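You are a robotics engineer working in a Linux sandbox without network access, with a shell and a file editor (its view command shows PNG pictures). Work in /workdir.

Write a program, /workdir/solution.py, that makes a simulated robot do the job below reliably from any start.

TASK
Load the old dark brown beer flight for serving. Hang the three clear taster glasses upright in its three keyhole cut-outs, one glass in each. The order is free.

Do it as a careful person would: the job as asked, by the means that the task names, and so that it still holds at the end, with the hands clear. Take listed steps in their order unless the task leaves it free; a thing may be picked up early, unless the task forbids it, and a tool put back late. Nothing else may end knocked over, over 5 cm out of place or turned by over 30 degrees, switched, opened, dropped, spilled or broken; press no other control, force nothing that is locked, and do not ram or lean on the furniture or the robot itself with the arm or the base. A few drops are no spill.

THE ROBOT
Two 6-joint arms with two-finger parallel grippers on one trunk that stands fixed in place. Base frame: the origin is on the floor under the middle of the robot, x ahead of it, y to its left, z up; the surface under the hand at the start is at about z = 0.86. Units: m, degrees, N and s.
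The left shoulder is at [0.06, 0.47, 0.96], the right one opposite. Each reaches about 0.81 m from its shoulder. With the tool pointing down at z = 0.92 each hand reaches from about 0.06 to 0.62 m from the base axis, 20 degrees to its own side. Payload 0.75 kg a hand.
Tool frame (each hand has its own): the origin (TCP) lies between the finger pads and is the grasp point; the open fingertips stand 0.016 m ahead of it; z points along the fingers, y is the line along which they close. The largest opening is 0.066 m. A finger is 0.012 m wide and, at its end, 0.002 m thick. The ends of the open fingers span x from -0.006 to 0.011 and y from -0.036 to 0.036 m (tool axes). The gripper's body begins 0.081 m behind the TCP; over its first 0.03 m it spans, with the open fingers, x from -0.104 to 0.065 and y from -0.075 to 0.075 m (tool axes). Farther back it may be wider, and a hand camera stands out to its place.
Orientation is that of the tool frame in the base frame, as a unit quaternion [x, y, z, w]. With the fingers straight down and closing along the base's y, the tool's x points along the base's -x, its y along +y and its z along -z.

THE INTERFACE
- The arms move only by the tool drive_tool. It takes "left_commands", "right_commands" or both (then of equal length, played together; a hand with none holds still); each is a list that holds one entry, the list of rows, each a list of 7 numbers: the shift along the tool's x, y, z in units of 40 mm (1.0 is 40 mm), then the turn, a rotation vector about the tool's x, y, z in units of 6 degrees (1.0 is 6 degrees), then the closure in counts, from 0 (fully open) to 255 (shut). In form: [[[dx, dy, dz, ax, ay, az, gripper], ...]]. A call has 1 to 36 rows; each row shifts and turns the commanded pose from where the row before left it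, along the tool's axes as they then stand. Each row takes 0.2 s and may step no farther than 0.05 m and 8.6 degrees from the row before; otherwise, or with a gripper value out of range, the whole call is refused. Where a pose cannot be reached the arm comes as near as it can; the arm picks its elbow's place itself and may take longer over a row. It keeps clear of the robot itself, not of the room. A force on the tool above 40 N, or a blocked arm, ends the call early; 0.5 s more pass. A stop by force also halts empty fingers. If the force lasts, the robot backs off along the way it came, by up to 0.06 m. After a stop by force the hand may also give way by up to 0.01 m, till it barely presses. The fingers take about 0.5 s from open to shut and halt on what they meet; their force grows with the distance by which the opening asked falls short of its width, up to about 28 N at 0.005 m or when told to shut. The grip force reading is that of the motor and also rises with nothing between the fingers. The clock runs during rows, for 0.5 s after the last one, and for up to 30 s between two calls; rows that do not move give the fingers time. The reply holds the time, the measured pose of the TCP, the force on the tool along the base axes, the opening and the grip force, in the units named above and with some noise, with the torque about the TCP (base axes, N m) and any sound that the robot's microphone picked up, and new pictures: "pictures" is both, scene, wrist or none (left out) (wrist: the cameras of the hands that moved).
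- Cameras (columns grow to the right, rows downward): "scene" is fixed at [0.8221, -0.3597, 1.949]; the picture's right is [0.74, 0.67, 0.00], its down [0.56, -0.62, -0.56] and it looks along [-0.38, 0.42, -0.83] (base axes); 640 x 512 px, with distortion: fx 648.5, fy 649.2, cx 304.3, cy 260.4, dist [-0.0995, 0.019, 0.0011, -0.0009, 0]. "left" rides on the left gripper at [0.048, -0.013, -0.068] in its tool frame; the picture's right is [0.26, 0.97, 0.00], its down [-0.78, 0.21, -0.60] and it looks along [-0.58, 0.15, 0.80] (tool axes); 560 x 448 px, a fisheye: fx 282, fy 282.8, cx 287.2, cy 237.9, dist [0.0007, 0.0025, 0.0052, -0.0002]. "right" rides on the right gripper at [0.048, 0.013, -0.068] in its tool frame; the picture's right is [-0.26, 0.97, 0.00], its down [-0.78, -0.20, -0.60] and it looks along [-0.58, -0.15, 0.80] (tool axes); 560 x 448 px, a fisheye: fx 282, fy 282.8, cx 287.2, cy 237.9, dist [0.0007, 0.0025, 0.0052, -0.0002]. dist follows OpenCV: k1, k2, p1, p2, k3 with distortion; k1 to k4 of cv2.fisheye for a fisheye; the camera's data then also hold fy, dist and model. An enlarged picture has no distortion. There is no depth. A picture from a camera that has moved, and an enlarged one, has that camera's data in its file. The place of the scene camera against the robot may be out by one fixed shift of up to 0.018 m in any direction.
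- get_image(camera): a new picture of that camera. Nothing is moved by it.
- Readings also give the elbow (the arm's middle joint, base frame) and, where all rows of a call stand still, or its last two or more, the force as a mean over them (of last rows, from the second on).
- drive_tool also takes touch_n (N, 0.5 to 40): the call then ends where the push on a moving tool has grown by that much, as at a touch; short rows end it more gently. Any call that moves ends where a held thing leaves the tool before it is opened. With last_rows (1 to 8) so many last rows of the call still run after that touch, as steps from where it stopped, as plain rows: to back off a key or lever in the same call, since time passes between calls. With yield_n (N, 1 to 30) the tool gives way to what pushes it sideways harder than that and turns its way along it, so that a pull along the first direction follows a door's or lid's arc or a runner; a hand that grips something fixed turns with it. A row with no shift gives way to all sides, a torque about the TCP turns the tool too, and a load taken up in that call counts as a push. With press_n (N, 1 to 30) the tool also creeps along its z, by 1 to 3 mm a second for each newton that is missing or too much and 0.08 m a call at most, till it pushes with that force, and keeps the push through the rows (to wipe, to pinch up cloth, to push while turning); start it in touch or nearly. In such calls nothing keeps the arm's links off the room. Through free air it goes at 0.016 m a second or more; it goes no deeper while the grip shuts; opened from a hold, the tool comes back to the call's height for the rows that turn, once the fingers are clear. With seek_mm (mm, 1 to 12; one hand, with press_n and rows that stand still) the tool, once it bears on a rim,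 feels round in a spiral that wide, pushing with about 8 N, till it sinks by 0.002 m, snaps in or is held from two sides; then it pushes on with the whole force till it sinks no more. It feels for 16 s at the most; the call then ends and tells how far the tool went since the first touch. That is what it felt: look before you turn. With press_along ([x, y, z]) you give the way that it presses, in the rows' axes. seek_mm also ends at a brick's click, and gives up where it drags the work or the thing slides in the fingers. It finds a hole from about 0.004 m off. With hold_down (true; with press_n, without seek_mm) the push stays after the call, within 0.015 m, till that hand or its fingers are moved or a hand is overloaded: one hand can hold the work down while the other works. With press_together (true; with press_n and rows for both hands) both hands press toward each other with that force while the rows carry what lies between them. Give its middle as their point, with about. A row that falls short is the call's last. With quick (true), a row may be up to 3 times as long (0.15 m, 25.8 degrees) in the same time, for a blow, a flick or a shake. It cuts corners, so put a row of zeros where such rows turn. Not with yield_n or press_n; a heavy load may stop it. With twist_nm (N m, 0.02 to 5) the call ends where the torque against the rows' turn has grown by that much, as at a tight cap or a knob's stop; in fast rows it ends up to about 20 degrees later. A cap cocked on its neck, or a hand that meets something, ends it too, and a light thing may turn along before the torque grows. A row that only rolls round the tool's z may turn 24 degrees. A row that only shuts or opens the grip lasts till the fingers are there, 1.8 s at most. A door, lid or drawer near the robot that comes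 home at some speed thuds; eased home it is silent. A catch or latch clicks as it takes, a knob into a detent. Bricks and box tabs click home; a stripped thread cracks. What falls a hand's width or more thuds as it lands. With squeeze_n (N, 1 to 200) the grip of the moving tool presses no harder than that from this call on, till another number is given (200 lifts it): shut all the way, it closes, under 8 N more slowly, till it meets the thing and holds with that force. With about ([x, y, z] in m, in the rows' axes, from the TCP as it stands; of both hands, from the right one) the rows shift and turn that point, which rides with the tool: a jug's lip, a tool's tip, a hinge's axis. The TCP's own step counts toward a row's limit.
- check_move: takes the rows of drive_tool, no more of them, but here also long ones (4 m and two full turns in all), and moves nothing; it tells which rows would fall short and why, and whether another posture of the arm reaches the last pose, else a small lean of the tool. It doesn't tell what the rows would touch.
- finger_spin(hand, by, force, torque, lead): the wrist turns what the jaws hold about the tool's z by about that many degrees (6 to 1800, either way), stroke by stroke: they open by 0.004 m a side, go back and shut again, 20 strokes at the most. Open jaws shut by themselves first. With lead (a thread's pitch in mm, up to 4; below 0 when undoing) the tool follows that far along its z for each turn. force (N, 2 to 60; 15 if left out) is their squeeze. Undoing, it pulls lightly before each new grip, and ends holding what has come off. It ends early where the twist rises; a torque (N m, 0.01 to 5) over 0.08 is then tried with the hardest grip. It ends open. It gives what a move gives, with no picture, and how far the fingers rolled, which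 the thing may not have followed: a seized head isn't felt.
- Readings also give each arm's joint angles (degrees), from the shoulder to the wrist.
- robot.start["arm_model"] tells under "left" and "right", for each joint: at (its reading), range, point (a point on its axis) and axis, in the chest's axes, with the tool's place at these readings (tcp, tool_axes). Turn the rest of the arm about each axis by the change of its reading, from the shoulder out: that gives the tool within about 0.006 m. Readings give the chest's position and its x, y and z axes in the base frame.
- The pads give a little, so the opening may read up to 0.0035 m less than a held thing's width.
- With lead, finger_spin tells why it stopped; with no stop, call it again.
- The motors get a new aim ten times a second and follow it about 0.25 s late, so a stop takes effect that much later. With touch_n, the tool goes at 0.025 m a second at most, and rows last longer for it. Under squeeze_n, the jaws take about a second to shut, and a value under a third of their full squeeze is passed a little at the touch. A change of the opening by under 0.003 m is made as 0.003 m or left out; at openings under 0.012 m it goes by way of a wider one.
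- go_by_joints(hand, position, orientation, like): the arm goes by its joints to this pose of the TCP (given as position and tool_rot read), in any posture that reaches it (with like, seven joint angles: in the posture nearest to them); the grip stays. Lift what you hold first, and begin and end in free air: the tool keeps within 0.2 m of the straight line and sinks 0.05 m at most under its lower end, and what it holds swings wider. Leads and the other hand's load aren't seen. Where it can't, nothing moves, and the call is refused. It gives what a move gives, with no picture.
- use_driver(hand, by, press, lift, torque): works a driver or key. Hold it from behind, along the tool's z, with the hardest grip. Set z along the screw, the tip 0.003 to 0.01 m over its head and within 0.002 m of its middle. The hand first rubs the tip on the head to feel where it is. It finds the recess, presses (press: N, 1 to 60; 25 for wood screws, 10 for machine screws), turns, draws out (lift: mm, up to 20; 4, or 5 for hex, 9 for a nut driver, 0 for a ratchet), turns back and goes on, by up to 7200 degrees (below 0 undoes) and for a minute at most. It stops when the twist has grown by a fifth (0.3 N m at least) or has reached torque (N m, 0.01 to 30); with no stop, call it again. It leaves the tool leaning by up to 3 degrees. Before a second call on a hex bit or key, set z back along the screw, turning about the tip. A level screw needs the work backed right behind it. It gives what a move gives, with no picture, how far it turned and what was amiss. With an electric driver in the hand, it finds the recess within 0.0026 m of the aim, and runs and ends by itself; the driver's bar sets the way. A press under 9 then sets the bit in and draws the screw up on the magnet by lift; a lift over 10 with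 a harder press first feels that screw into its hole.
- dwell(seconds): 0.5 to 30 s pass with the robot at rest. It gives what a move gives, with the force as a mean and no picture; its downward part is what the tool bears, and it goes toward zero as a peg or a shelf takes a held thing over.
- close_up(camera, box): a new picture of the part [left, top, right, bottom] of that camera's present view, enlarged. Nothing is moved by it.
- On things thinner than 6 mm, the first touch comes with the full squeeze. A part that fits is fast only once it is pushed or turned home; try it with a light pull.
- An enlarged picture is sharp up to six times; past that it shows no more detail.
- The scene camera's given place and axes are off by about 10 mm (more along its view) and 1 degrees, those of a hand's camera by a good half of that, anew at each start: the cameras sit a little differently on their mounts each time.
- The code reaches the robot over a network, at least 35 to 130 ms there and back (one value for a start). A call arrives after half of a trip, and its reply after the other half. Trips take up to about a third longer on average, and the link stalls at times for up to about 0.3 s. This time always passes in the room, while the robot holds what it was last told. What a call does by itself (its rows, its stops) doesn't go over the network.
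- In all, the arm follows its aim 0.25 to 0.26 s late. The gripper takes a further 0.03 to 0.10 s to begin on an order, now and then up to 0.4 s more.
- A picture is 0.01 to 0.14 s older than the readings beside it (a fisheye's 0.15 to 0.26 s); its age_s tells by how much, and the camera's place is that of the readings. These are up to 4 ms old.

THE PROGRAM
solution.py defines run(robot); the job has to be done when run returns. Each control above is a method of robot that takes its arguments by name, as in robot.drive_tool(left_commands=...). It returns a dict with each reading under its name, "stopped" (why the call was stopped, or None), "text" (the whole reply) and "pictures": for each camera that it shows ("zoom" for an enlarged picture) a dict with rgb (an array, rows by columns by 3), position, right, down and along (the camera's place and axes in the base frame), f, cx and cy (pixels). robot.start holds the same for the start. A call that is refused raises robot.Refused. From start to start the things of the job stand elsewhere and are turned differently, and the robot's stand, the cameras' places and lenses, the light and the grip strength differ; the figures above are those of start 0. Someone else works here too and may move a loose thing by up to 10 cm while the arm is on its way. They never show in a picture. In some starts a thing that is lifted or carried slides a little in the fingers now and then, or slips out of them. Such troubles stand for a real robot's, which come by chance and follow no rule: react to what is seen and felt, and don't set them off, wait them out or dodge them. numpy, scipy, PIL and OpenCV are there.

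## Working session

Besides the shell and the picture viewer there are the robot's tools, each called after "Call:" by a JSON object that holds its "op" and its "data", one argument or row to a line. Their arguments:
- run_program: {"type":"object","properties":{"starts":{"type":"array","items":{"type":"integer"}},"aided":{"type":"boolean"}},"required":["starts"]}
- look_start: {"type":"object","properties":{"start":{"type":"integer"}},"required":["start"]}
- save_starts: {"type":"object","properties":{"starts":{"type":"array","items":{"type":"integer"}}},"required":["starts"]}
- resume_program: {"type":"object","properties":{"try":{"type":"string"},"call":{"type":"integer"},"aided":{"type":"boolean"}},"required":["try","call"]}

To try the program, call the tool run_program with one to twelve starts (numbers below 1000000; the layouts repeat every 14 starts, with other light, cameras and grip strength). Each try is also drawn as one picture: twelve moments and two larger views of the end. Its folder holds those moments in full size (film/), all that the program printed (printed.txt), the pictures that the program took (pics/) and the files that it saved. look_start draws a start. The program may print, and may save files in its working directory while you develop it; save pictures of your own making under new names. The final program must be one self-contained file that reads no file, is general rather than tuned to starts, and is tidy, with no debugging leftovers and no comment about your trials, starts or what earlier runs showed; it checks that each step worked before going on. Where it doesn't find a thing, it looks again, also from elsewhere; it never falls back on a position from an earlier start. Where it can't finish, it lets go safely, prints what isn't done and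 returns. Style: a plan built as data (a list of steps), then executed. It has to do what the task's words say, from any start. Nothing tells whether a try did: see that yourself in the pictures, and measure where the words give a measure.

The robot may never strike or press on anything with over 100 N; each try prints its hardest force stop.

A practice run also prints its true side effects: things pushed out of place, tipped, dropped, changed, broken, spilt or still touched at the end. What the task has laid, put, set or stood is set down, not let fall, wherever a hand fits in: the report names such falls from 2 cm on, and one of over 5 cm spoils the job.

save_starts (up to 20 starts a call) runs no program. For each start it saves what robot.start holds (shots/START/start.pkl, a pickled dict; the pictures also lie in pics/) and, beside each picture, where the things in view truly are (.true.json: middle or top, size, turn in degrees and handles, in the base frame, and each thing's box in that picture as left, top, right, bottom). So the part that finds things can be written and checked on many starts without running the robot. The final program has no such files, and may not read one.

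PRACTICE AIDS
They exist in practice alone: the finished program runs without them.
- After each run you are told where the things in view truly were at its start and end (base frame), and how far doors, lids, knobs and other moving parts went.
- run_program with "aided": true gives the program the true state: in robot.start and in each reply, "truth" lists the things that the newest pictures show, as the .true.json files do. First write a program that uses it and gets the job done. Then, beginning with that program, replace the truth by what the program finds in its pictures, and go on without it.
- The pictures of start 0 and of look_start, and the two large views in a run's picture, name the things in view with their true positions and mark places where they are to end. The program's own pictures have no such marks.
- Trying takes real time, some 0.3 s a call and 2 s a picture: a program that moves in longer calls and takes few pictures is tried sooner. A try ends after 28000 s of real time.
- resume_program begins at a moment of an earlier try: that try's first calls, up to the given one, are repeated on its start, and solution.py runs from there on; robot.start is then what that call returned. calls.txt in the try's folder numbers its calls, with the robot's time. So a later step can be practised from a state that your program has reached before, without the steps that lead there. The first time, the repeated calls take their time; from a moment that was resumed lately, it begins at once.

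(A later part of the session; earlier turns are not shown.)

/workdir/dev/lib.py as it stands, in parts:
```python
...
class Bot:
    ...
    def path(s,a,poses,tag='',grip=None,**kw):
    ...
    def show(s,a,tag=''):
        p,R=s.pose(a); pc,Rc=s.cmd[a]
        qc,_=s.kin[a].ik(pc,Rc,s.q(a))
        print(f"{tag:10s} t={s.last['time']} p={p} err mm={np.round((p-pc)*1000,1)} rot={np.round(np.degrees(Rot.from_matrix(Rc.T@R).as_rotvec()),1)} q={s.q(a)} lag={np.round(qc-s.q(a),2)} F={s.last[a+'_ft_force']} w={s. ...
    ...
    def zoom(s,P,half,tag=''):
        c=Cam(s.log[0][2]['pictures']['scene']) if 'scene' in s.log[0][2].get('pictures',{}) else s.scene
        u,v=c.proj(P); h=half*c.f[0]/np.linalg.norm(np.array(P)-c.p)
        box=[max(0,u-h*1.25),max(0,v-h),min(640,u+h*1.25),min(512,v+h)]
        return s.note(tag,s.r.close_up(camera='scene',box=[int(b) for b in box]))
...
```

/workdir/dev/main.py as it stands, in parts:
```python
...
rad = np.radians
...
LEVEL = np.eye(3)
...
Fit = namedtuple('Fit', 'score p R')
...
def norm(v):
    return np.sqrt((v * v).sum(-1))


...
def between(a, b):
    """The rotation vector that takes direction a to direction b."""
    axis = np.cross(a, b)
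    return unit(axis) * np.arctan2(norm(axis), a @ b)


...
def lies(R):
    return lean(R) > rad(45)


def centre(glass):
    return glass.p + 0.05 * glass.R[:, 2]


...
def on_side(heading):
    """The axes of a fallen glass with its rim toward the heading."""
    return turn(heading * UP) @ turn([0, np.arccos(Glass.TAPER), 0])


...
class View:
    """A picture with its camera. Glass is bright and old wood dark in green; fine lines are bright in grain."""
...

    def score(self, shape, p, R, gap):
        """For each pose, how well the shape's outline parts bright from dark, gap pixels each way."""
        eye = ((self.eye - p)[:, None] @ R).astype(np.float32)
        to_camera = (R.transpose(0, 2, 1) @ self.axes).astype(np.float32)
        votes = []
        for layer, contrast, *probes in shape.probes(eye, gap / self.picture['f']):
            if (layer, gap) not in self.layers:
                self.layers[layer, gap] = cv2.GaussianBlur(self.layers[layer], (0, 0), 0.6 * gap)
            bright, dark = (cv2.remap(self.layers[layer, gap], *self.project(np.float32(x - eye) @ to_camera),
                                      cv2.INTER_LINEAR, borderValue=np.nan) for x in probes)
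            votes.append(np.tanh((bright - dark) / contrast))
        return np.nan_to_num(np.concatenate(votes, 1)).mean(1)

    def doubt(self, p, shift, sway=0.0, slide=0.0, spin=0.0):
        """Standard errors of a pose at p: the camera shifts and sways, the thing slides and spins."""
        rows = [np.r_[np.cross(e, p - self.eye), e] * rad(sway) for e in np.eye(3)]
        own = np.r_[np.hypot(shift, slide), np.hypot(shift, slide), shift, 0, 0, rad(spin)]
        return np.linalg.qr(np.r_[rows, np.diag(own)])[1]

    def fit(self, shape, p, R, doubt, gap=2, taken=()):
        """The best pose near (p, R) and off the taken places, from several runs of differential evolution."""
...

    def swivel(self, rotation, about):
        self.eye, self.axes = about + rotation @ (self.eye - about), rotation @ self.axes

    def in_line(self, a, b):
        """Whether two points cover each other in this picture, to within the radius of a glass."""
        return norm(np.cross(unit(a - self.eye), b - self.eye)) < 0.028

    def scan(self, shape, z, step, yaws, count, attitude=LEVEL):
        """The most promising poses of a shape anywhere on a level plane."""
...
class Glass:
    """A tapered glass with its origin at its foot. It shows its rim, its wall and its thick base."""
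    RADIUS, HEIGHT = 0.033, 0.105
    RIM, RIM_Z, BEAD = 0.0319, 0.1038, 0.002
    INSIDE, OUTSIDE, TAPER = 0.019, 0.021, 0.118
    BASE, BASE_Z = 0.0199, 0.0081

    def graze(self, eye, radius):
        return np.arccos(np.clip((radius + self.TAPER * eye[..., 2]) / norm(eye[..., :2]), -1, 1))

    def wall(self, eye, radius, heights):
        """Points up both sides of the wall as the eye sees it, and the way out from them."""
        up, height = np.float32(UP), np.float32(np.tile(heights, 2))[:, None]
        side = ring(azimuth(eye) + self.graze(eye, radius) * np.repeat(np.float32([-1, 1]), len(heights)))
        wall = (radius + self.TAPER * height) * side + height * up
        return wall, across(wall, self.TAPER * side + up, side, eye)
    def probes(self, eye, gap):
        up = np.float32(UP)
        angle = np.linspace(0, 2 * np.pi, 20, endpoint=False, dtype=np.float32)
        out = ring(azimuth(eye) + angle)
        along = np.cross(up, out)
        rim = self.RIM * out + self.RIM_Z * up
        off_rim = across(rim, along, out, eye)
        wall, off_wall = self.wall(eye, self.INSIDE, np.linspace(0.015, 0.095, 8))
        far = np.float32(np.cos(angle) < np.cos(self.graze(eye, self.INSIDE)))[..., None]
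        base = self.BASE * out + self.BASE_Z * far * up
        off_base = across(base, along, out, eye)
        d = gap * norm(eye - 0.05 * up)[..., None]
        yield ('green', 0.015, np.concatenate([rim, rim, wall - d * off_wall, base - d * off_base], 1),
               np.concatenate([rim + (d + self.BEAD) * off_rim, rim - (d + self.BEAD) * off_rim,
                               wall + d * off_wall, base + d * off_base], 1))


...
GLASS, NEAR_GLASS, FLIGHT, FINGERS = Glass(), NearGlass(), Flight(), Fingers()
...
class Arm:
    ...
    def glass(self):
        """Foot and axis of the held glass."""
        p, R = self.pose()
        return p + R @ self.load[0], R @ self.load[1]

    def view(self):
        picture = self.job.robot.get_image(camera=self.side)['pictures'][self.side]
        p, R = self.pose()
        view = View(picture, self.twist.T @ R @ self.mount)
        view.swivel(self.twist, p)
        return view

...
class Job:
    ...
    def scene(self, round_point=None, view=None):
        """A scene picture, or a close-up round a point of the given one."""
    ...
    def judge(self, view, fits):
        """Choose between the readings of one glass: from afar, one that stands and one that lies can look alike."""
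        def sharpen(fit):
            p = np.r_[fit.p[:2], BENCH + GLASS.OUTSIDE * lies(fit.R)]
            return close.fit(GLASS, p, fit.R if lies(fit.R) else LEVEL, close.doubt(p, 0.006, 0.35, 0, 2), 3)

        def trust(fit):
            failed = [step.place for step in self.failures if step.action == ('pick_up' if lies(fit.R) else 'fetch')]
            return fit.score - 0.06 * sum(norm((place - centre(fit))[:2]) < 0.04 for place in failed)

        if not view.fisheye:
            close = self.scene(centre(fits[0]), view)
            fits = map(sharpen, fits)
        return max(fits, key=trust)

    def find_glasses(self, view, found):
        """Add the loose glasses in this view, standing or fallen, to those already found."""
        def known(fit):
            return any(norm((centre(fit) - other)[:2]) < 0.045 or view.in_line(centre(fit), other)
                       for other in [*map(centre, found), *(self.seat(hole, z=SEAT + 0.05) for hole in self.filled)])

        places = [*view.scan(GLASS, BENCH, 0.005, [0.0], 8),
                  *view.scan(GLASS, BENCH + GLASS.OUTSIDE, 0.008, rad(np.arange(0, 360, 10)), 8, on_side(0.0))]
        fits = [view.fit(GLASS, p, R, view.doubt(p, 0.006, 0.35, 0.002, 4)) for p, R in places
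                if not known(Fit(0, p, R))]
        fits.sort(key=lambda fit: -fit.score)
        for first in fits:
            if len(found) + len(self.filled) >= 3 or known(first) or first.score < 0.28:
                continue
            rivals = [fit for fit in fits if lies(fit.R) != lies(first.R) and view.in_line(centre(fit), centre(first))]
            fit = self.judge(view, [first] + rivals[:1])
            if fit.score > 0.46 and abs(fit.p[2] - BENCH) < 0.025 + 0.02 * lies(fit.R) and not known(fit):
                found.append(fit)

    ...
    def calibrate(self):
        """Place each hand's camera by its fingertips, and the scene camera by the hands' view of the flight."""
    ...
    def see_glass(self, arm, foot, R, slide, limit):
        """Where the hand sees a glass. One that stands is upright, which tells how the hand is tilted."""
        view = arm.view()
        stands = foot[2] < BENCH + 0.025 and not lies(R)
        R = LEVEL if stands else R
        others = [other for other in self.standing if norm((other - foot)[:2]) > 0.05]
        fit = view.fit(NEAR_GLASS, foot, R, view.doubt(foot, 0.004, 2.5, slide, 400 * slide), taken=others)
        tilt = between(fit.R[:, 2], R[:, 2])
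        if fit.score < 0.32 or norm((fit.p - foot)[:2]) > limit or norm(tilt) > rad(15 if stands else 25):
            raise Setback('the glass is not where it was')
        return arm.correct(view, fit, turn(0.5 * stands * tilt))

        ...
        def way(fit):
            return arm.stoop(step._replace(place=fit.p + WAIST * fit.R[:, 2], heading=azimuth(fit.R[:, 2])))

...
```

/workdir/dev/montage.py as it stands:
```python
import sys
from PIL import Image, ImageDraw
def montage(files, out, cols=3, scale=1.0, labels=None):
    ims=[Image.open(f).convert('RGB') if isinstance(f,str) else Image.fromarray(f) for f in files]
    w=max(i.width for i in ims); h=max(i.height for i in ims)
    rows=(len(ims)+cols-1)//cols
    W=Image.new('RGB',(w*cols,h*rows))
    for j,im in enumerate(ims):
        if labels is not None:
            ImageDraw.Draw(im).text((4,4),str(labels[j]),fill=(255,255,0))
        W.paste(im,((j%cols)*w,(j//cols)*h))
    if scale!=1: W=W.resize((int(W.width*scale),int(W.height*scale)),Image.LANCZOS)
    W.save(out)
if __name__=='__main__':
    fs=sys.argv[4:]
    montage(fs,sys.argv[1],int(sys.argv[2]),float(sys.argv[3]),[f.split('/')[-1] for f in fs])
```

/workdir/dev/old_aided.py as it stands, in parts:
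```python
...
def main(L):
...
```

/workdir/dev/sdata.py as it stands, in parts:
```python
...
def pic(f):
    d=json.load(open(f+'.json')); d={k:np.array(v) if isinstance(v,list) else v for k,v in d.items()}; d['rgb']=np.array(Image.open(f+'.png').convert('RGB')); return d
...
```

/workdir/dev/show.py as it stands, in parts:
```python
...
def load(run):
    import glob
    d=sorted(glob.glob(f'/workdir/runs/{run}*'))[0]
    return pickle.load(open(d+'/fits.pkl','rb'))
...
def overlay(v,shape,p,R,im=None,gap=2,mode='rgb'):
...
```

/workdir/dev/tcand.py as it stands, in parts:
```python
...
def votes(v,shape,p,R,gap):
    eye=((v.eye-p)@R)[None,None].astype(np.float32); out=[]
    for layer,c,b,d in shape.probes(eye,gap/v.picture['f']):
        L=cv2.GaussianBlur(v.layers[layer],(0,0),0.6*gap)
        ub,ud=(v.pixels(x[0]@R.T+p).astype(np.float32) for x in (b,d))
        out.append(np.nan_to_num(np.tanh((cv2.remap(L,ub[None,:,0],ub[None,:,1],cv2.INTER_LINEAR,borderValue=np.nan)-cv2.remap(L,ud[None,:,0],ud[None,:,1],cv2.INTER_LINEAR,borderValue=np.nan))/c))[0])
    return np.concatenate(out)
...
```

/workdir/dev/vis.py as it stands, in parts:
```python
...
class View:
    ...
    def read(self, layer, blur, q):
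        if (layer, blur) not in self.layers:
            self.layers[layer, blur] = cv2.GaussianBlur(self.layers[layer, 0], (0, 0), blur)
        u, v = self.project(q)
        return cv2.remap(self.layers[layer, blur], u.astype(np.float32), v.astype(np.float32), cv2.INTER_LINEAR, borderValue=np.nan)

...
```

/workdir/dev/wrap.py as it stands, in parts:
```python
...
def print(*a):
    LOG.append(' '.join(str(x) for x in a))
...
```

```bash
cd /workdir && while pgrep -f tnear3.py >/dev/null; do sleep 5; done; cat /tmp/near3.log; cat > dev/anear3.py <<'E'
import sys,pickle,numpy as np
np.set_printoptions(precision=2,suppress=True,linewidth=200)
R=pickle.load(open(sys.argv[1],'rb'))
parts=lambda v:np.array([v[:40].mean(),v[40:56].mean(),v[56:76].mean(),v[76:].mean(),v[40:].mean()])
for key in sorted({(r['shape'],r['who']) for r in R if r['kind']=='logged'}):
    L=[r for r in R if r['kind']=='logged' and (r['shape'],r['who'])==key]
    print(key,len(L),'old',np.percentile([r['old'] for r in L],[0,5,50]),'new',np.percentile([r['score'] for r in L],[0,5,50]),'diff',np.percentile([r['score']-r['old'] for r in L],[0,5,95,100]),'moved mm',np.percentile([r['moved']*1000 for r in L],[50,90,99,100]))
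L=[r for r in R if r['kind']=='logged' and r['who']=='see_glass' and r['score']>0.3]
A=np.array([np.r_[r['score'],parts(r['votes'])] for r in L]); print('true: score rim wall base grain body'); print(np.percentile(A,[0,1,5,50],axis=0))
for i in np.argsort(A[:,0])[:8]: r=L[i]; print(r['run'],r['n'],r['up'],r['lies'],'%.2f'%r['old'],A[i],'%.3f'%r['err'])
for lying in (0,1):
    E=[r for r in R if r['kind']=='empty' and r['lies']==lying and not r['inline'] and r['off']<0.045 and r['tilt']<(25 if lying else 15)]
    A=np.array([np.r_[r['score'],parts(r['votes'])] for r in E]); print('empty lying=',lying,len(E),'of',sum(r['kind']=='empty' and r['lies']==lying for r in R),np.percentile(A[:,0],[50,90,99]))
    for i in np.argsort(-A[:,0])[:8]: r=E[i]; print(r['run'],r['n'],r['up'],A[i],r['p'])
E
python dev/anear3.py /tmp/near3.pkl
```

```text
('Flight', 'see_flight') 34 old [0.11 0.18 0.48] new [0.11 0.18 0.48] diff [-0.01 -0.    0.    0.  ] moved mm [0.11 0.37 2.72 3.15]
('NearGlass', 'check') 5 old [0.5  0.52 0.61] new [0.5  0.52 0.61] diff [0. 0. 0. 0.] moved mm [0.11 0.14 0.14 0.14]
('NearGlass', 'see_glass') 108 old [0.34 0.37 0.48] new [0.29 0.36 0.47] diff [-0.13 -0.02  0.01  0.16] moved mm [ 0.07  0.54  8.7  32.1 ]
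('NearGlass', 'see_load') 98 old [0.31 0.41 0.54] new [0.31 0.41 0.54] diff [-0.02 -0.01  0.01  0.04] moved mm [0.03 0.12 0.47 2.4 ]
true: score rim wall base grain body
[[0.34 0.29 0.19 0.05 0.11 0.22]
 [0.34 0.29 0.22 0.09 0.21 0.27]
 [0.37 0.32 0.33 0.17 0.23 0.29]
 [0.47 0.53 0.49 0.49 0.43 0.46]]
027_start42 145 take False 0.43 [0.34 0.29 0.42 0.14 0.43 0.36] 0.019
026_start41 164 take False 0.34 [0.34 0.36 0.41 0.4  0.28 0.33] 0.028
026_start41 168 take False 0.35 [0.35 0.63 0.4  0.05 0.23 0.22] 0.025
026_start41 160 take False 0.36 [0.36 0.51 0.57 0.2  0.22 0.28] 0.024
026_start34 222 let_go False 0.36 [0.36 0.31 0.43 0.44 0.34 0.38] 0.007
026_start41 162 take False 0.37 [0.37 0.45 0.56 0.24 0.29 0.33] 0.028
023_start11 79 let_go False 0.37 [0.37 0.57 0.37 0.16 0.29 0.28] 0.032
026_start36 293 take False 0.37 [0.37 0.49 0.31 0.42 0.28 0.32] 0.006
empty lying= 0 31 of 73 [0.21 0.36 0.53]
027_start46 28 take [0.6  0.67 0.76 0.71 0.44 0.56] [ 0.51 -0.03  0.87]
023_start11 34 take [0.39 0.12 0.56 0.72 0.42 0.51] [ 0.65 -0.02  0.82]
027_start46 113 take [0.38 0.5  0.2  0.1  0.44 0.32] [ 0.5  -0.24  0.87]
027_start39 182 take [0.36 0.49 0.12 0.09 0.45 0.3 ] [0.47 0.42 0.86]
026_start36 289 take [0.35 0.43 0.19 0.25 0.38 0.32] [0.54 0.08 0.86]
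027_start46 180 take [ 0.26  0.35 -0.02  0.    0.39  0.22] [ 0.61 -0.14  0.85]
027_start39 29 take [0.26 0.17 0.16 0.3  0.35 0.3 ] [0.47 0.44 0.87]
027_start53 149 take [0.25 0.05 0.22 0.22 0.45 0.35] [ 0.5  -0.02  0.88]
empty lying= 1 45 of 73 [0.24 0.34 0.5 ]
026_start35 216 take [0.5  0.16 0.86 0.05 0.86 0.67] [0.35 0.07 0.9 ]
027_start46 180 take [0.49 0.14 0.79 0.03 0.87 0.65] [ 0.64 -0.29  0.86]
027_start42 145 take [0.44 0.17 0.14 0.09 0.9  0.56] [ 0.48 -0.05  0.89]
026_start41 160 take [0.36 0.12 0.32 0.11 0.69 0.48] [ 0.52 -0.35  0.93]
026_start36 293 take [0.35 0.17 0.31 0.08 0.62 0.43] [ 0.44 -0.09  0.9 ]
027_start46 28 take [0.33 0.23 0.1  0.16 0.57 0.38] [0.58 0.04 0.9 ]
024_start26 136 take [0.32 0.13 0.15 0.11 0.61 0.4 ] [0.28 0.14 0.91]
027_start51 84 take [ 0.32  0.04 -0.02  0.17  0.72  0.45] [ 0.49 -0.1   0.91]
```

```bash
cd /workdir && cat > dev/vnear3.py <<'E'
import sys; sys.path.insert(0,'/workdir/dev')
from sdata import *
import main as M, show
from montage import montage
R=pickle.load(open('/tmp/near3.pkl','rb')); ims=[];lab=[]
def get(r): return [f for f in show.load(r['run']) if f['n']==r['n'] and f['who']==r['who']][0]
for r in sorted([r for r in R if r['kind']=='logged' and r['who']=='see_glass'],key=lambda r:-r['moved'])[:2]:
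    f=get(r); v=show.view(f); a,k=f['args']; g=v.fit(M.NEAR_GLASS,f['p'],f['R'],f['doubt'],*a,**k)
    ims+=[show.overlay(v,M.NEAR_GLASS,*f['fit'][1:]),show.overlay(v,M.NEAR_GLASS,g.p,g.R,mode='green')]; lab+=[f"{r['run']} {r['n']} {r['up']} old {r['old']:.2f}",f"new {g.score:.2f} moved {r['moved']:.3f}"]
for r in sorted([r for r in R if r['kind']=='empty' and not r['lies'] and not r['inline'] and r['off']<0.045 and r['tilt']<15],key=lambda r:-r['score'])[:4]:
    ims.append(show.overlay(show.view(get(r)),M.NEAR_GLASS,r['p'],r['R'])); lab.append(f"{r['run']} {r['n']} empty {r['score']:.2f}")
montage(ims,'/tmp/m.png',4,0.85,lab)
E
python dev/vnear3.py
```

```text
(no output)
```

View /tmp/m.png

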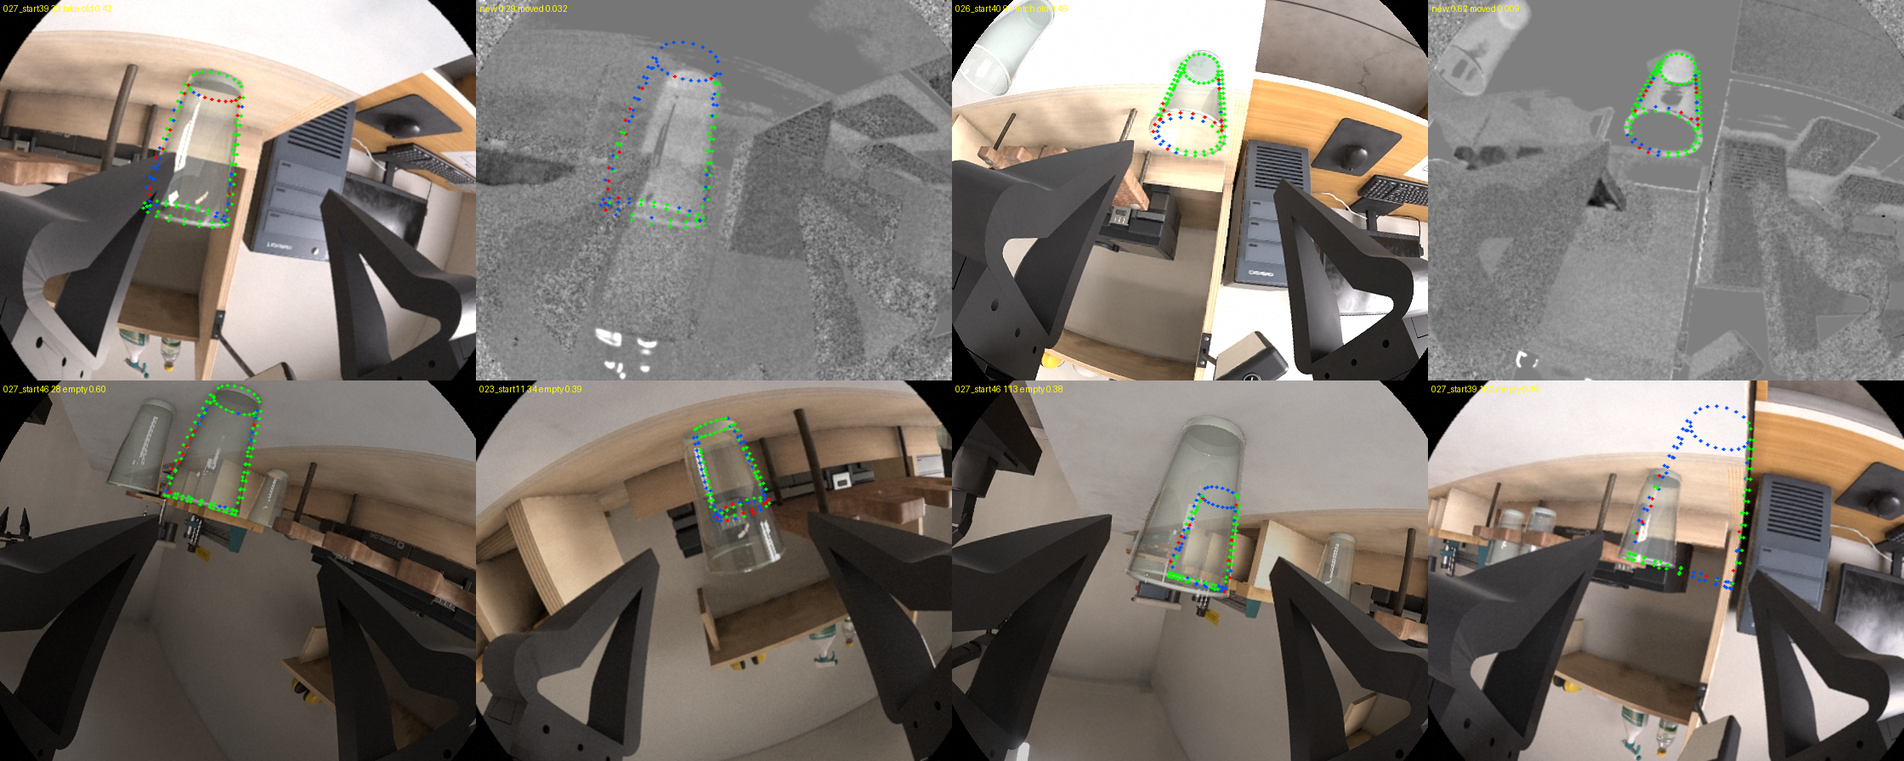

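```bash
cd /workdir && cat > dev/tlying.py <<'E'
import sys; sys.path.insert(0,'/workdir/dev')
from sdata import *
import main as M, show
from tcand import votes
np.set_printoptions(precision=2,suppress=True,linewidth=200)
def one(d):
    out=[]
    for f in pickle.load(open(d,'rb')):
        if 'Glass' not in f['shape'] or not M.lies(f['fit'][2]) or f['who']=='see_load' or f['fit'][0]<0.3: continue
        fit=M.Fit(*f['fit']); T=[t for t in f['truth'] if t['name']=='taster glass' and t['tilt']>45 and M.norm(t['centre']-M.centre(fit))<0.045 ]
        P=f['picture']; cam='hand' if P.get('model')=='fisheye' else 'scene' if 'dist' in P else 'zoom'
        gap=f['args'][0][0] if f['args'][0] else 2
        v=votes(show.view(f),getattr(M,f['shape'])(),fit.p,fit.R,gap)
        out.append((cam+' '+f['shape'],bool(T),v.mean(),v[:40].mean(),v[40:].mean(),d.split('/')[1],f['n']))
    return out
from multiprocessing import Pool
R=sum(Pool(2).map(one,sorted(glob.glob('runs/02*/fits.pkl')),1),[])
for key in sorted({r[:2] for r in R}):
    L=[r for r in R if r[:2]==key]; A=np.array([r[2:5] for r in L]); print(key,len(L),'min',A.min(0),'5%',np.percentile(A,5,axis=0),'med',np.median(A,0),'max',A.max(0),'weakest',np.sort(A[:,1:].min(1))[[0,len(A)//2,-1]])
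    if key[0].startswith('zoom'): print(A[np.argsort(A[:,0]*(1 if key[1] else -1))][:6].tolist() and A[np.argsort(A[:,0]*(1 if key[1] else -1))][:6])
# 2021 hand pictures
for n,p in (('032',(0.553,0.55)),('051',(0.553,0.55)),('063',(0.553,0.55))):
    v=M.View(pic(f'runs/029_start2021/pics/{n}_left'),np.zeros(3)); R=M.on_side(M.rad(-90)); q=np.r_[p,0.881]
    g=v.fit(M.NEAR_GLASS,q,R,v.doubt(q,0.004,2.5,0.012,4.8)); w=votes(v,M.NEAR_GLASS,g.p,g.R,2); print(n,g.p,w.mean(),w[:40].mean(),w[40:].mean())
E
python dev/tlying.py
```

```text
('hand Glass', False) 28 min [0.31 0.1  0.34] 5% [0.32 0.13 0.45] med [0.38 0.23 0.55] max [0.47 0.41 0.75] weakest [0.1  0.23 0.41]
('hand Glass', True) 7 min [0.32 0.13 0.44] 5% [0.32 0.13 0.47] med [0.37 0.26 0.53] max [0.51 0.42 0.61] weakest [0.13 0.26 0.42]
('hand NearGlass', False) 3 min [0.36 0.21 0.43] 5% [0.37 0.21 0.44] med [0.46 0.26 0.54] max [0.5  0.39 0.56] weakest [0.21 0.26 0.39]
('hand NearGlass', True) 37 min [0.42 0.4  0.29] 5% [0.47 0.49 0.37] med [0.54 0.64 0.51] max [0.65 0.76 0.66] weakest [0.29 0.49 0.65]
('scene Glass', False) 291 min [-0.13 -0.37 -0.22] 5% [-0.03 -0.09 -0.04] med [0.32 0.17 0.4 ] max [0.74 0.65 0.86] weakest [-0.37  0.17  0.65]
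('scene Glass', True) 31 min [0.36 0.17 0.58] 5% [0.55 0.25 0.81] med [0.59 0.34 0.89] max [0.72 0.56 0.92] weakest [0.17 0.34 0.56]
('zoom Glass', False) 3 min [0.33 0.24 0.37] 5% [0.33 0.24 0.37] med [0.33 0.25 0.43] max [0.34 0.29 0.44] weakest [0.24 0.25 0.29]
[[0.34 0.25 0.44]
 [0.33 0.29 0.37]
 [0.33 0.24 0.43]]
('zoom Glass', True) 30 min [0.69 0.62 0.61] 5% [0.72 0.77 0.62] med [0.74 0.8  0.67] max [0.87 0.91 0.81] weakest [0.61 0.67 0.81]
[[0.69 0.62 0.77]
 [0.72 0.81 0.61]
 [0.72 0.8  0.63]
 [0.72 0.81 0.63]
 [0.73 0.82 0.62]
 [0.73 0.8  0.66]]
032 [0.55 0.55 0.87] 0.34616274 0.6649717 0.19434889
051 [0.52 0.55 0.89] 0.35665283 0.69519633 0.19544156
063 [0.52 0.54 0.89] 0.3124832 0.66712093 0.1436081
```

```bash
cd /workdir && python - <<'E'
s=open('dev/main.py').read()
def rep(a,b):
    global s
    assert s.count(a)==1,a; s=s.replace(a,b)
rep('''    def score(self, shape, p, R, gap):
        """For each pose, how well the shape's outline parts bright from dark, gap pixels each way."""
''','''    def votes(self, shape, p, R, gap):
        """For each pose and point of the shape's outline, how well it parts bright from dark, gap pixels each way."""
''')
rep('''        return np.nan_to_num(np.concatenate(votes, 1)).mean(1)
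''','''        return np.nan_to_num(np.concatenate(votes, 1))

    def score(self, shape, p, R, gap):
        return self.votes(shape, p, R, gap).mean(1)
''')
rep('''    def swivel(self, rotation, about):
''','''    def vet(self, glass, fit, gap=2):
        """Score a fallen glass by the weaker of its rim and its body, as either may fit straight edges by chance."""
        rim, body = np.split(self.votes(glass, fit.p[None], fit.R[None], gap)[0], [2 * glass.POINTS])
        return fit._replace(score=min(rim.mean(), body.mean())) if lies(fit.R) else fit

    def swivel(self, rotation, about):
''')
rep('''    BASE, BASE_Z = 0.0199, 0.0081
''','''    BASE, BASE_Z = 0.0199, 0.0081
    POINTS = 20             # round the rim, which is probed inward and outward, and round the base
''')
rep("np.linspace(0, 2 * np.pi, 20, endpoint=False","np.linspace(0, 2 * np.pi, self.POINTS, endpoint=False")
rep('''            return close.fit(GLASS, p, fit.R if lies(fit.R) else LEVEL, close.doubt(p, 0.006, 0.35, 0, 2), 3)
''','''            fit = close.fit(GLASS, p, fit.R if lies(fit.R) else LEVEL, close.doubt(p, 0.006, 0.35, 0, 2), 3)
            return close.vet(GLASS, fit, 3)
''')
rep('''        if not view.fisheye:
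            close = self.scene(centre(fits[0]), view)
            fits = map(sharpen, fits)
        return max(fits, key=trust)
''','''        if view.fisheye:
            return max((view.vet(GLASS, fit) for fit in fits), key=trust)
        close = self.scene(centre(fits[0]), view)
        return max(map(sharpen, fits), key=trust)
''')
rep("fits.sort(key=lambda fit: -fit.score)","fits.sort(key=lambda fit: (lies(fit.R), -fit.score))")
rep('''        tilt = between(fit.R[:, 2], R[:, 2])
        if fit.score < 0.32 or norm((fit.p - foot)[:2]) > limit or norm(tilt) > rad(15 if stands else 25):
''','''        tilt = between(fit.R[:, 2], R[:, 2])
        if (fit.score < 0.32 or view.vet(NEAR_GLASS, fit).score < 0.26 or norm((fit.p - foot)[:2]) > limit
                or norm(tilt) > rad(15 if stands else 25)):
''')
open('dev/main.py','w').write(s)
E
cat > dev/surv.py <<'E'
"""practice only: park, then take a close-up of every candidate"""
import sys,pickle; sys.path.insert(0,'/workdir/dev')
import numpy as np, main as M
def run(robot):
    job=M.Job(robot); job.calibrate(); r=robot.get_image(camera='scene'); v=M.View(r['pictures']['scene'],job.scene_shift); T=[np.array(t['centre']) for t in r['truth'] if t['name']=='taster glass']
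    places=[*v.scan(M.GLASS,M.BENCH,0.005,[0.0],8),*v.scan(M.GLASS,M.BENCH+M.GLASS.OUTSIDE,0.008,M.rad(np.arange(0,360,10)),8,M.on_side(0.0))]; out=[]
    for p,R in places:
        f=v.fit(M.GLASS,p,R,v.doubt(p,0.006,0.35,0.002,4)); g=job.judge(v,[f])
        out.append(dict(lies=M.lies(f.R),far=float(f.score),close=float(g.score),p=g.p,err=min(M.norm(M.centre(g)-t) for t in T),inline=any(v.in_line(M.centre(g),t) for t in T)))
    pickle.dump(out,open('cands.pkl','wb'))
E
printf "import sys; sys.path.insert(0,'/workdir/dev')\nfrom surv import run\n" > solution.py
cat runs/029_start2013/printed.txt; grep -n -B12 -A8 go_by runs/029_start2013/calls.txt | tail -30
```

```text
Looking again, because the glass is not where it was.
Looking again, because the right arm was stopped: stopped in row 4 (right hand): the force on the tool passed its limit at 40 N (the readings are from after the stop); the commanded pose is now the measured one.
Done: a glass hangs in each of the three keyholes.
4-4 16.1 s drive_tool
5-5 16.2 s get_image
6-6 26.9 s drive_tool
7-7 28.7 s drive_tool
8-8 28.8 s get_image
9-9 29.1 s get_image
10-10 37.6 s drive_tool
11-11 39.6 s drive_tool
--
176-176 403.7 s drive_tool
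177-177 403.8 s get_image
178-178 405.8 s drive_tool
179-179 405.9 s get_image
180-180 409.9 s drive_tool
181-181 409.9 s get_image
182-182 413.9 s drive_tool
183-183 414.0 s get_image
184-184 420.7 s drive_tool
185-185 420.8 s get_image
186-186 422.9 s drive_tool
187-187 423.0 s get_image
188:188 424.4 s go_by_joints
189-189 425.8 s drive_tool
190-190 428.6 s drive_tool
191-191 431.4 s drive_tool
192-192 432.4 s drive_tool
193-193 435.2 s drive_tool
194-194 438.0 s drive_tool
195-195 438.1 s get_image
196-196 441.2 s drive_tool
```

Call:
{"op": "run_program", "data": {
  "starts": [139,153,151,169,161,186,172,2004],
  "aided": true
}}

```text
start 139: the program ran to its end; ended at 78 s after 34 calls; force stops 0; side effects: none; picture: runs/035_start139/film.png
truly, at the start (base frame, m): taster glass middle [0.325, 0.212, 0.913], turned 118.0 degrees; old beer flight first keyhole top [0.602, 0.19, 0.906], turned -90.0 degrees; taster glass middle [0.333, -0.087, 0.913], turned 167.0 degrees; old beer flight second keyhole top [0.602, 0.1, 0.906], turned -90.0 degrees; taster glass middle [0.505, -0.168, 0.913], turned 109.0 degrees; old beer flight third keyhole top [0.601, 0.01, 0.906], turned -90.0 degrees; small-headed carriage bolt middle [0.575, -0.033, 0.917], turned -90.0 degrees; grimy carriage bolt middle [0.577, 0.234, 0.917], turned -90.0 degrees; old beer flight middle [0.633, 0.1, 0.959], turned -90.0 degrees; top tool drawer middle [0.452, 0.069, 0.713], slid to 0.0 (shut 0.0, open 0.36); grimy carriage bolt middle [0.693, 0.233, 0.917], turned -90.0 degrees; grimy carriage bolt middle [0.691, -0.025, 0.917], turned -90.0 degrees
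truly, at the end (base frame, m): taster glass middle [0.325, 0.212, 0.913], turned 118.0 degrees; old beer flight first keyhole top [0.602, 0.19, 0.906], turned -90.0 degrees; taster glass middle [0.333, -0.087, 0.913], turned 167.0 degrees; old beer flight second keyhole top [0.602, 0.1, 0.906], turned -90.0 degrees; taster glass middle [0.505, -0.168, 0.913], turned 109.0 degrees; old beer flight third keyhole top [0.601, 0.01, 0.906], turned -90.0 degrees
truly, parts that move: top tool drawer slides from 0 (shut) to 360 (open) mm: 0 at the start, 0 to 0 on the way, 0 at the end; top supply drawer slides from 0 (shut) to 360 (open) mm: 0 at the start, 0 to 0 on the way, 0 at the end

start 153: the program ran to its end; ended at 75 s after 34 calls; force stops 0; side effects: none; picture: runs/035_start153/film.png
truly, at the start (base frame, m): taster glass middle [0.325, 0.212, 0.913], turned 118.0 degrees; old beer flight first keyhole top [0.602, 0.19, 0.906], turned -90.0 degrees; taster glass middle [0.333, -0.087, 0.913], turned 167.0 degrees; old beer flight second keyhole top [0.602, 0.1, 0.906], turned -90.0 degrees; taster glass middle [0.505, -0.168, 0.913], turned 109.0 degrees; old beer flight third keyhole top [0.601, 0.01, 0.906], turned -90.0 degrees; grimy carriage bolt middle [0.577, 0.234, 0.917], turned -90.0 degrees; small-headed carriage bolt middle [0.575, -0.033, 0.917], turned -90.0 degrees; old beer flight middle [0.633, 0.1, 0.959], turned -90.0 degrees; top tool drawer middle [0.452, 0.069, 0.713], slid to 0.0 (shut 0.0, open 0.36); grimy carriage bolt middle [0.693, 0.233, 0.917], turned -90.0 degrees; grimy carriage bolt middle [0.691, -0.025, 0.917], turned -90.0 degrees
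truly, at the end (base frame, m): taster glass middle [0.325, 0.212, 0.913], turned 118.0 degrees; old beer flight first keyhole top [0.602, 0.19, 0.906], turned -90.0 degrees; taster glass middle [0.333, -0.087, 0.913], turned 167.0 degrees; old beer flight second keyhole top [0.602, 0.1, 0.906], turned -90.0 degrees; taster glass middle [0.505, -0.168, 0.913], turned 109.0 degrees; old beer flight third keyhole top [0.601, 0.01, 0.906], turned -90.0 degrees
truly, parts that move: top tool drawer slides from 0 (shut) to 360 (open) mm: 0 at the start, 0 to 0 on the way, 0 at the end; top supply drawer slides from 0 (shut) to 360 (open) mm: 0 at the start, 0 to 0 on the way, 0 at the end

start 151: the program ran to its end; ended at 75 s after 34 calls; force stops 0; side effects: none; picture: runs/035_start151/film.png
truly, at the start (base frame, m): taster glass middle [0.536, 0.385, 0.913], turned 97.0 degrees; taster glass middle [0.354, 0.069, 0.913], turned 129.0 degrees; old beer flight second keyhole top [0.602, 0.15, 0.906], turned -90.0 degrees; taster glass middle [0.588, -0.054, 0.913], turned -102.0 degrees; old beer flight third keyhole top [0.601, 0.06, 0.906], turned -90.0 degrees; small-headed carriage bolt middle [0.575, 0.017, 0.917], turned -90.0 degrees; old beer flight middle [0.633, 0.15, 0.959], turned -90.0 degrees; grimy carriage bolt middle [0.691, 0.025, 0.917], turned -90.0 degrees; top tool drawer middle [0.452, 0.119, 0.713], slid to 0.0 (shut 0.0, open 0.36)
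truly, at the end (base frame, m): taster glass middle [0.536, 0.385, 0.913], turned 97.0 degrees; old beer flight first keyhole top [0.602, 0.24, 0.906], turned -90.0 degrees; taster glass middle [0.354, 0.069, 0.913], turned 129.0 degrees; old beer flight second keyhole top [0.602, 0.15, 0.906], turned -90.0 degrees; taster glass middle [0.588, -0.054, 0.913], turned -102.0 degrees; old beer flight third keyhole top [0.601, 0.06, 0.906], turned -90.0 degrees
truly, parts that move: top tool drawer slides from 0 (shut) to 360 (open) mm: 0 at the start, 0 to 0 on the way, 0 at the end; top supply drawer slides from 0 (shut) to 360 (open) mm: 0 at the start, 0 to 0 on the way, 0 at the end; work light button slides from 0 (shut) to 2 (open) mm: -0 at the start, -0 to -0 on the way, -0 at the end

start 169: the program ran to its end; ended at 77 s after 34 calls; force stops 0; side effects: none; picture: runs/035_start169/film.png
truly, at the start (base frame, m): taster glass middle [0.35, 0.194, 0.913], turned -177.0 degrees; old beer flight first keyhole top [0.552, 0.24, 0.906], turned -90.0 degrees; taster glass middle [0.414, -0.008, 0.913], turned 177.0 degrees; old beer flight second keyhole top [0.552, 0.15, 0.906], turned -90.0 degrees; taster glass middle [0.406, -0.144, 0.913], turned -101.0 degrees; old beer flight third keyhole top [0.551, 0.06, 0.906], turned -90.0 degrees; small-headed carriage bolt middle [0.525, 0.017, 0.917], turned -90.0 degrees; grimy carriage bolt middle [0.527, 0.284, 0.917], turned -90.0 degrees; work light button middle [0.46, 0.468, 1.153], slid to -0.0 (shut 0.0, open 0.002); old beer flight middle [0.583, 0.15, 0.959], turned -90.0 degrees; grimy carriage bolt middle [0.641, 0.025, 0.917], turned -90.0 degrees; grimy carriage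 bolt middle [0.643, 0.283, 0.917], turned -90.0 degrees; top tool drawer middle [0.402, 0.119, 0.713], slid to 0.0 (shut 0.0, open 0.36)
truly, at the end (base frame, m): taster glass middle [0.35, 0.194, 0.913], turned -177.0 degrees; old beer flight first keyhole top [0.552, 0.24, 0.906], turned -90.0 degrees; taster glass middle [0.414, -0.008, 0.913], turned 177.0 degrees; old beer flight second keyhole top [0.552, 0.15, 0.906], turned -90.0 degrees; taster glass middle [0.406, -0.144, 0.913], turned -101.0 degrees; old beer flight third keyhole top [0.551, 0.06, 0.906], turned -90.0 degrees
truly, parts that move: work light button slides from 0 (shut) to 2 (open) mm: -0 at the start, -0 to -0 on the way, -0 at the end; top tool drawer slides from 0 (shut) to 360 (open) mm: 0 at the start, 0 to 0 on the way, 0 at the end

start 161: the program ran to its end; ended at 77 s after 34 calls; force stops 0; side effects: none; picture: runs/035_start161/film.png
truly, at the start (base frame, m): taster glass middle [0.44, 0.32, 0.913], turned 103.0 degrees; old beer flight first keyhole top [0.602, 0.19, 0.906], turned -90.0 degrees; taster glass middle [0.405, -0.122, 0.913], turned -68.0 degrees; old beer flight second keyhole top [0.602, 0.1, 0.906], turned -90.0 degrees; taster glass middle [0.526, -0.172, 0.913], turned -44.0 degrees; old beer flight third keyhole top [0.601, 0.01, 0.906], turned -90.0 degrees; grimy carriage bolt middle [0.577, 0.235, 0.917], turned -90.0 degrees; small-headed carriage bolt middle [0.575, -0.033, 0.917], turned -90.0 degrees; old beer flight middle [0.633, 0.1, 0.959], turned -90.0 degrees; top tool drawer middle [0.452, 0.069, 0.713], slid to 0.0 (shut 0.0, open 0.36); grimy carriage bolt middle [0.693, 0.233, 0.917], turned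 -90.0 degrees; grimy carriage bolt middle [0.691, -0.025, 0.917], turned -90.0 degrees
truly, at the end (base frame, m): taster glass middle [0.44, 0.32, 0.913], turned 103.0 degrees; old beer flight first keyhole top [0.602, 0.19, 0.906], turned -90.0 degrees; taster glass middle [0.405, -0.122, 0.913], turned -68.0 degrees; old beer flight second keyhole top [0.602, 0.1, 0.906], turned -90.0 degrees; taster glass middle [0.526, -0.172, 0.913], turned -44.0 degrees; old beer flight third keyhole top [0.601, 0.01, 0.906], turned -90.0 degrees
truly, parts that move: top tool drawer slides from 0 (shut) to 360 (open) mm: 0 at the start, 0 to 0 on the way, 0 at the end; top supply drawer slides from 0 (shut) to 360 (open) mm: 0 at the start, 0 to 0 on the way, 0 at the end

start 186: the program ran to its end; ended at 79 s after 34 calls; force stops 0; side effects: none; picture: runs/035_start186/film.png
truly, at the start (base frame, m): taster glass middle [0.482, 0.034, 0.913], turned -177.0 degrees; taster glass middle [0.424, -0.151, 0.913], turned -141.0 degrees; old beer flight second keyhole top [0.652, 0.05, 0.906], turned -90.0 degrees; taster glass middle [0.673, -0.205, 0.913], turned -58.0 degrees; old beer flight third keyhole top [0.651, -0.04, 0.906], turned -90.0 degrees; small-headed carriage bolt middle [0.625, -0.083, 0.917], turned -90.0 degrees; work light button middle [0.56, 0.368, 1.153], slid to -0.0 (shut 0.0, open 0.002)
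truly, at the end (base frame, m): taster glass middle [0.482, 0.034, 0.913], turned -177.0 degrees; old beer flight first keyhole top [0.652, 0.14, 0.906], turned -90.0 degrees; taster glass middle [0.424, -0.151, 0.913], turned -141.0 degrees; old beer flight second keyhole top [0.652, 0.05, 0.906], turned -90.0 degrees; taster glass middle [0.673, -0.205, 0.913], turned -58.0 degrees; old beer flight third keyhole top [0.651, -0.04, 0.906], turned -90.0 degrees
truly, parts that move: work light button slides from 0 (shut) to 2 (open) mm: -0 at the start, -0 to -0 on the way, -0 at the end

start 172: the program ran to its end; ended at 76 s after 34 calls; force stops 0; side effects: none; picture: runs/035_start172/film.png
truly, at the start (base frame, m): taster glass middle [0.482, 0.034, 0.913], turned -177.0 degrees; old beer flight first keyhole top [0.652, 0.14, 0.906], turned -90.0 degrees; taster glass middle [0.424, -0.151, 0.913], turned -141.0 degrees; old beer flight second keyhole top [0.652, 0.05, 0.906], turned -90.0 degrees; taster glass middle [0.673, -0.205, 0.913], turned -58.0 degrees; old beer flight third keyhole top [0.651, -0.04, 0.906], turned -90.0 degrees; small-headed carriage bolt middle [0.625, -0.083, 0.917], turned -90.0 degrees; work light button middle [0.56, 0.368, 1.153], slid to -0.0 (shut 0.0, open 0.002); grimy carriage bolt middle [0.627, 0.185, 0.917], turned -90.0 degrees; old beer flight middle [0.683, 0.05, 0.959], turned -90.0 degrees; top tool drawer middle [0.502, 0.019, 0.713], slid to 0.0 (shut 0.0, open 0.36)
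truly, at the end (base frame, m): taster glass middle [0.482, 0.034, 0.913], turned -177.0 degrees; old beer flight first keyhole top [0.652, 0.14, 0.906], turned -90.0 degrees; taster glass middle [0.424, -0.151, 0.913], turned -141.0 degrees; old beer flight second keyhole top [0.652, 0.05, 0.906], turned -90.0 degrees; taster glass middle [0.673, -0.205, 0.913], turned -58.0 degrees; old beer flight third keyhole top [0.651, -0.04, 0.906], turned -90.0 degrees
truly, parts that move: work light button slides from 0 (shut) to 2 (open) mm: -0 at the start, -0 to -0 on the way, -0 at the end; top tool drawer slides from 0 (shut) to 360 (open) mm: 0 at the start, 0 to 0 on the way, 0 at the end

start 2004: the program ran to its end; ended at 76 s after 34 calls; force stops 0; side effects: none; picture: runs/035_start2004/film.png
truly, at the start (base frame, m): taster glass middle [0.418, 0.3, 0.913], turned 177.0 degrees; old beer flight first keyhole top [0.552, 0.14, 0.906], turned -90.0 degrees; taster glass middle [0.284, 0.005, 0.913], turned 82.0 degrees; old beer flight second keyhole top [0.552, 0.05, 0.906], turned -90.0 degrees; taster glass middle [0.403, -0.218, 0.913], turned -111.0 degrees; old beer flight third keyhole top [0.551, -0.04, 0.906], turned -90.0 degrees; grimy carriage bolt middle [0.527, 0.185, 0.917], turned -90.0 degrees; small-headed carriage bolt middle [0.525, -0.083, 0.917], turned -90.0 degrees; old beer flight middle [0.583, 0.05, 0.959], turned -90.0 degrees; grimy carriage bolt middle [0.643, 0.183, 0.917], turned -90.0 degrees; grimy carriage bolt middle [0.641, -0.075, 0.917], turned -90.0 degrees
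truly, at the end (base frame, m): taster glass middle [0.418, 0.3, 0.913], turned 177.0 degrees; old beer flight first keyhole top [0.552, 0.14, 0.906], turned -90.0 degrees; taster glass middle [0.284, 0.005, 0.913], turned 82.0 degrees; old beer flight second keyhole top [0.552, 0.05, 0.906], turned -90.0 degrees; taster glass middle [0.403, -0.218, 0.913], turned -111.0 degrees; old beer flight third keyhole top [0.551, -0.04, 0.906], turned -90.0 degrees
truly, parts that move: top tool drawer slides from 0 (shut) to 360 (open) mm: 0 at the start, 0 to 0 on the way, 0 at the end
```

```bash
cd /workdir && cp dev/main_v11.py solution.py && python - <<'E'
import pickle,glob
for d in sorted(glob.glob('runs/035_*')):
    C=pickle.load(open(d+'/cands.pkl','rb')); f=lambda L:' '.join(f"{c['far']:.2f}>{c['close']:.2f}" for c in sorted(L,key=lambda c:-c['close'])[:3])
    print(d[9:],'| true',f([c for c in C if not c['lies'] and c['err']<0.04]),'| false standing',f([c for c in C if not c['lies'] and c['err']>=0.04]),'| lying',f([c for c in C if c['lies']]))
E
P=runs/029_start2013/pics; ls $P | grep png | tr '\n' ' ' | cut -c1-3000 | grep -o '2[2-6][0-9]_[a-z]*' | tr '\n' ' '; sed -n 160,215p runs/029_start2013/calls.txt | tr '\n' ';'
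```

```text
start139 | true 0.82>0.91 0.75>0.78 0.73>0.74 | false standing 0.43>0.25 0.42>0.25 0.43>0.24 | lying 0.47>0.40 0.31>0.20 0.39>0.18
start151 | true 0.34>0.77 0.59>0.75 0.55>0.73 | false standing 0.34>0.30 0.33>0.26 0.32>0.25 | lying 0.41>0.27 0.32>0.23 0.35>0.19
start153 | true 0.78>0.85 0.70>0.75 0.68>0.71 | false standing 0.28>0.30 0.33>0.30 0.26>0.24 | lying 0.61>0.45 0.38>0.29 0.33>0.23
start161 | true 0.49>0.73 0.53>0.72 0.31>0.58 | false standing 0.33>0.22 0.33>0.20 0.31>0.20 | lying 0.37>0.29 0.48>0.28 0.46>0.26
start169 | true 0.63>0.73 0.55>0.71 0.51>0.62 | false standing 0.37>0.39 0.38>0.37 0.34>0.31 | lying 0.39>0.35 0.43>0.32 0.42>0.30
start172 | true 0.61>0.72 0.60>0.70 0.33>0.52 | false standing 0.26>0.28 0.26>0.27 0.28>0.25 | lying 0.52>0.41 0.38>0.35 0.41>0.28
start186 | true 0.56>0.73 0.54>0.72 | false standing 0.28>0.26 0.30>0.22 0.29>0.21 | lying 0.52>0.48 0.47>0.33 0.39>0.22
start2004 | true 0.64>0.79 0.65>0.75 0.57>0.73 | false standing 0.26>0.31 0.34>0.28 0.34>0.28 | lying 0.48>0.43 0.33>0.24 0.30>0.22
225_right 227_right 229_right 237_right 242_right 246_scene 247_zoom 248_zoom 250_left 252_left 254_left 257_left 259_left 261_left 264_left 266_left 268_left 160 384.2 s get_image;161 386.6 s drive_tool;162 386.7 s get_image;163 389.2 s drive_tool;164 390.3 s drive_tool;165 391.5 s drive_tool;166 391.6 s get_image;167 394.4 s drive_tool;168 394.5 s get_image;169 396.3 s drive_tool;170 397.3 s drive_tool;171 398.3 s drive_tool;172 399.3 s drive_tool;173 400.3 s drive_tool;174 401.3 s drive_tool;175 401.4 s get_image;176 403.7 s drive_tool;177 403.8 s get_image;178 405.8 s drive_tool;179 405.9 s get_image;180 409.9 s drive_tool;181 409.9 s get_image;182 413.9 s drive_tool;183 414.0 s get_image;184 420.7 s drive_tool;185 420.8 s get_image;186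 422.9 s drive_tool;187 423.0 s get_image;188 424.4 s go_by_joints;189 425.8 s drive_tool;190 428.6 s drive_tool;191 431.4 s drive_tool;192 432.4 s drive_tool;193 435.2 s drive_tool;194 438.0 s drive_tool;195 438.1 s get_image;196 441.2 s drive_tool;197 441.3 s get_image;198 443.6 s drive_tool;199 443.7 s get_image;200 446.0 s drive_tool;201 447.4 s drive_tool;202 448.8 s drive_tool;203 450.2 s drive_tool;204 451.4 s drive_tool;205 452.6 s drive_tool;206 454.2 s drive_tool;207 454.3 s get_image;208 455.9 s drive_tool;209 457.1 s drive_tool;210 460.1 s drive_tool;211 460.2 s get_image;212 464.3 s drive_tool;213 472.1 s drive_tool;214 475.6 s drive_tool;215 475.7 s get_image;
```

```bash
cd /workdir && python - <<'E'
import pickle,glob,numpy as np,sys,json
sys.path.insert(0,'dev'); np.set_printoptions(precision=3,suppress=True)
from montage import montage
from PIL import Image
C=pickle.load(open('runs/035_start186/cands.pkl','rb')); Z=sorted(glob.glob('runs/035_start186/pics/*zoom.png'))
for c,z in zip(C,Z):
    if c['inline']: print(z[-12:],c['lies'],round(c['far'],2),round(c['close'],2),c['p'],round(c['err'],3))
k=max(range(16),key=lambda i:C[i]['close']*C[i]['lies'])
fs=[sorted(glob.glob('runs/035_start186/pics/*scene.png'))[-1],Z[k]]+[f for f in sorted(glob.glob('runs/029_start2013/pics/*.png')) if 205<=int(f.split('/')[-1][:3])<=216][-4:]
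print(fs); montage([np.array(Image.open(f).convert('RGB')) for f in fs],'/tmp/m.png',3,1.0,[f[5:] for f in fs])
E
```

```text
025_zoom.png False 0.54 0.72 [ 0.414 -0.148  0.863] 0.011
026_zoom.png False 0.56 0.73 [0.468 0.043 0.866] 0.018
035_zoom.png True 0.52 0.48 [ 0.411 -0.138  0.88 ] 0.043
037_zoom.png True 0.47 0.33 [0.451 0.079 0.901] 0.012
040_zoom.png True 0.39 0.22 [ 0.677 -0.211  0.875] 0.065
['runs/035_start186/pics/024_scene.png', 'runs/035_start186/pics/035_zoom.png', 'runs/029_start2013/pics/210_right.png', 'runs/029_start2013/pics/212_right.png', 'runs/029_start2013/pics/214_right.png', 'runs/029_start2013/pics/216_right.png']
```

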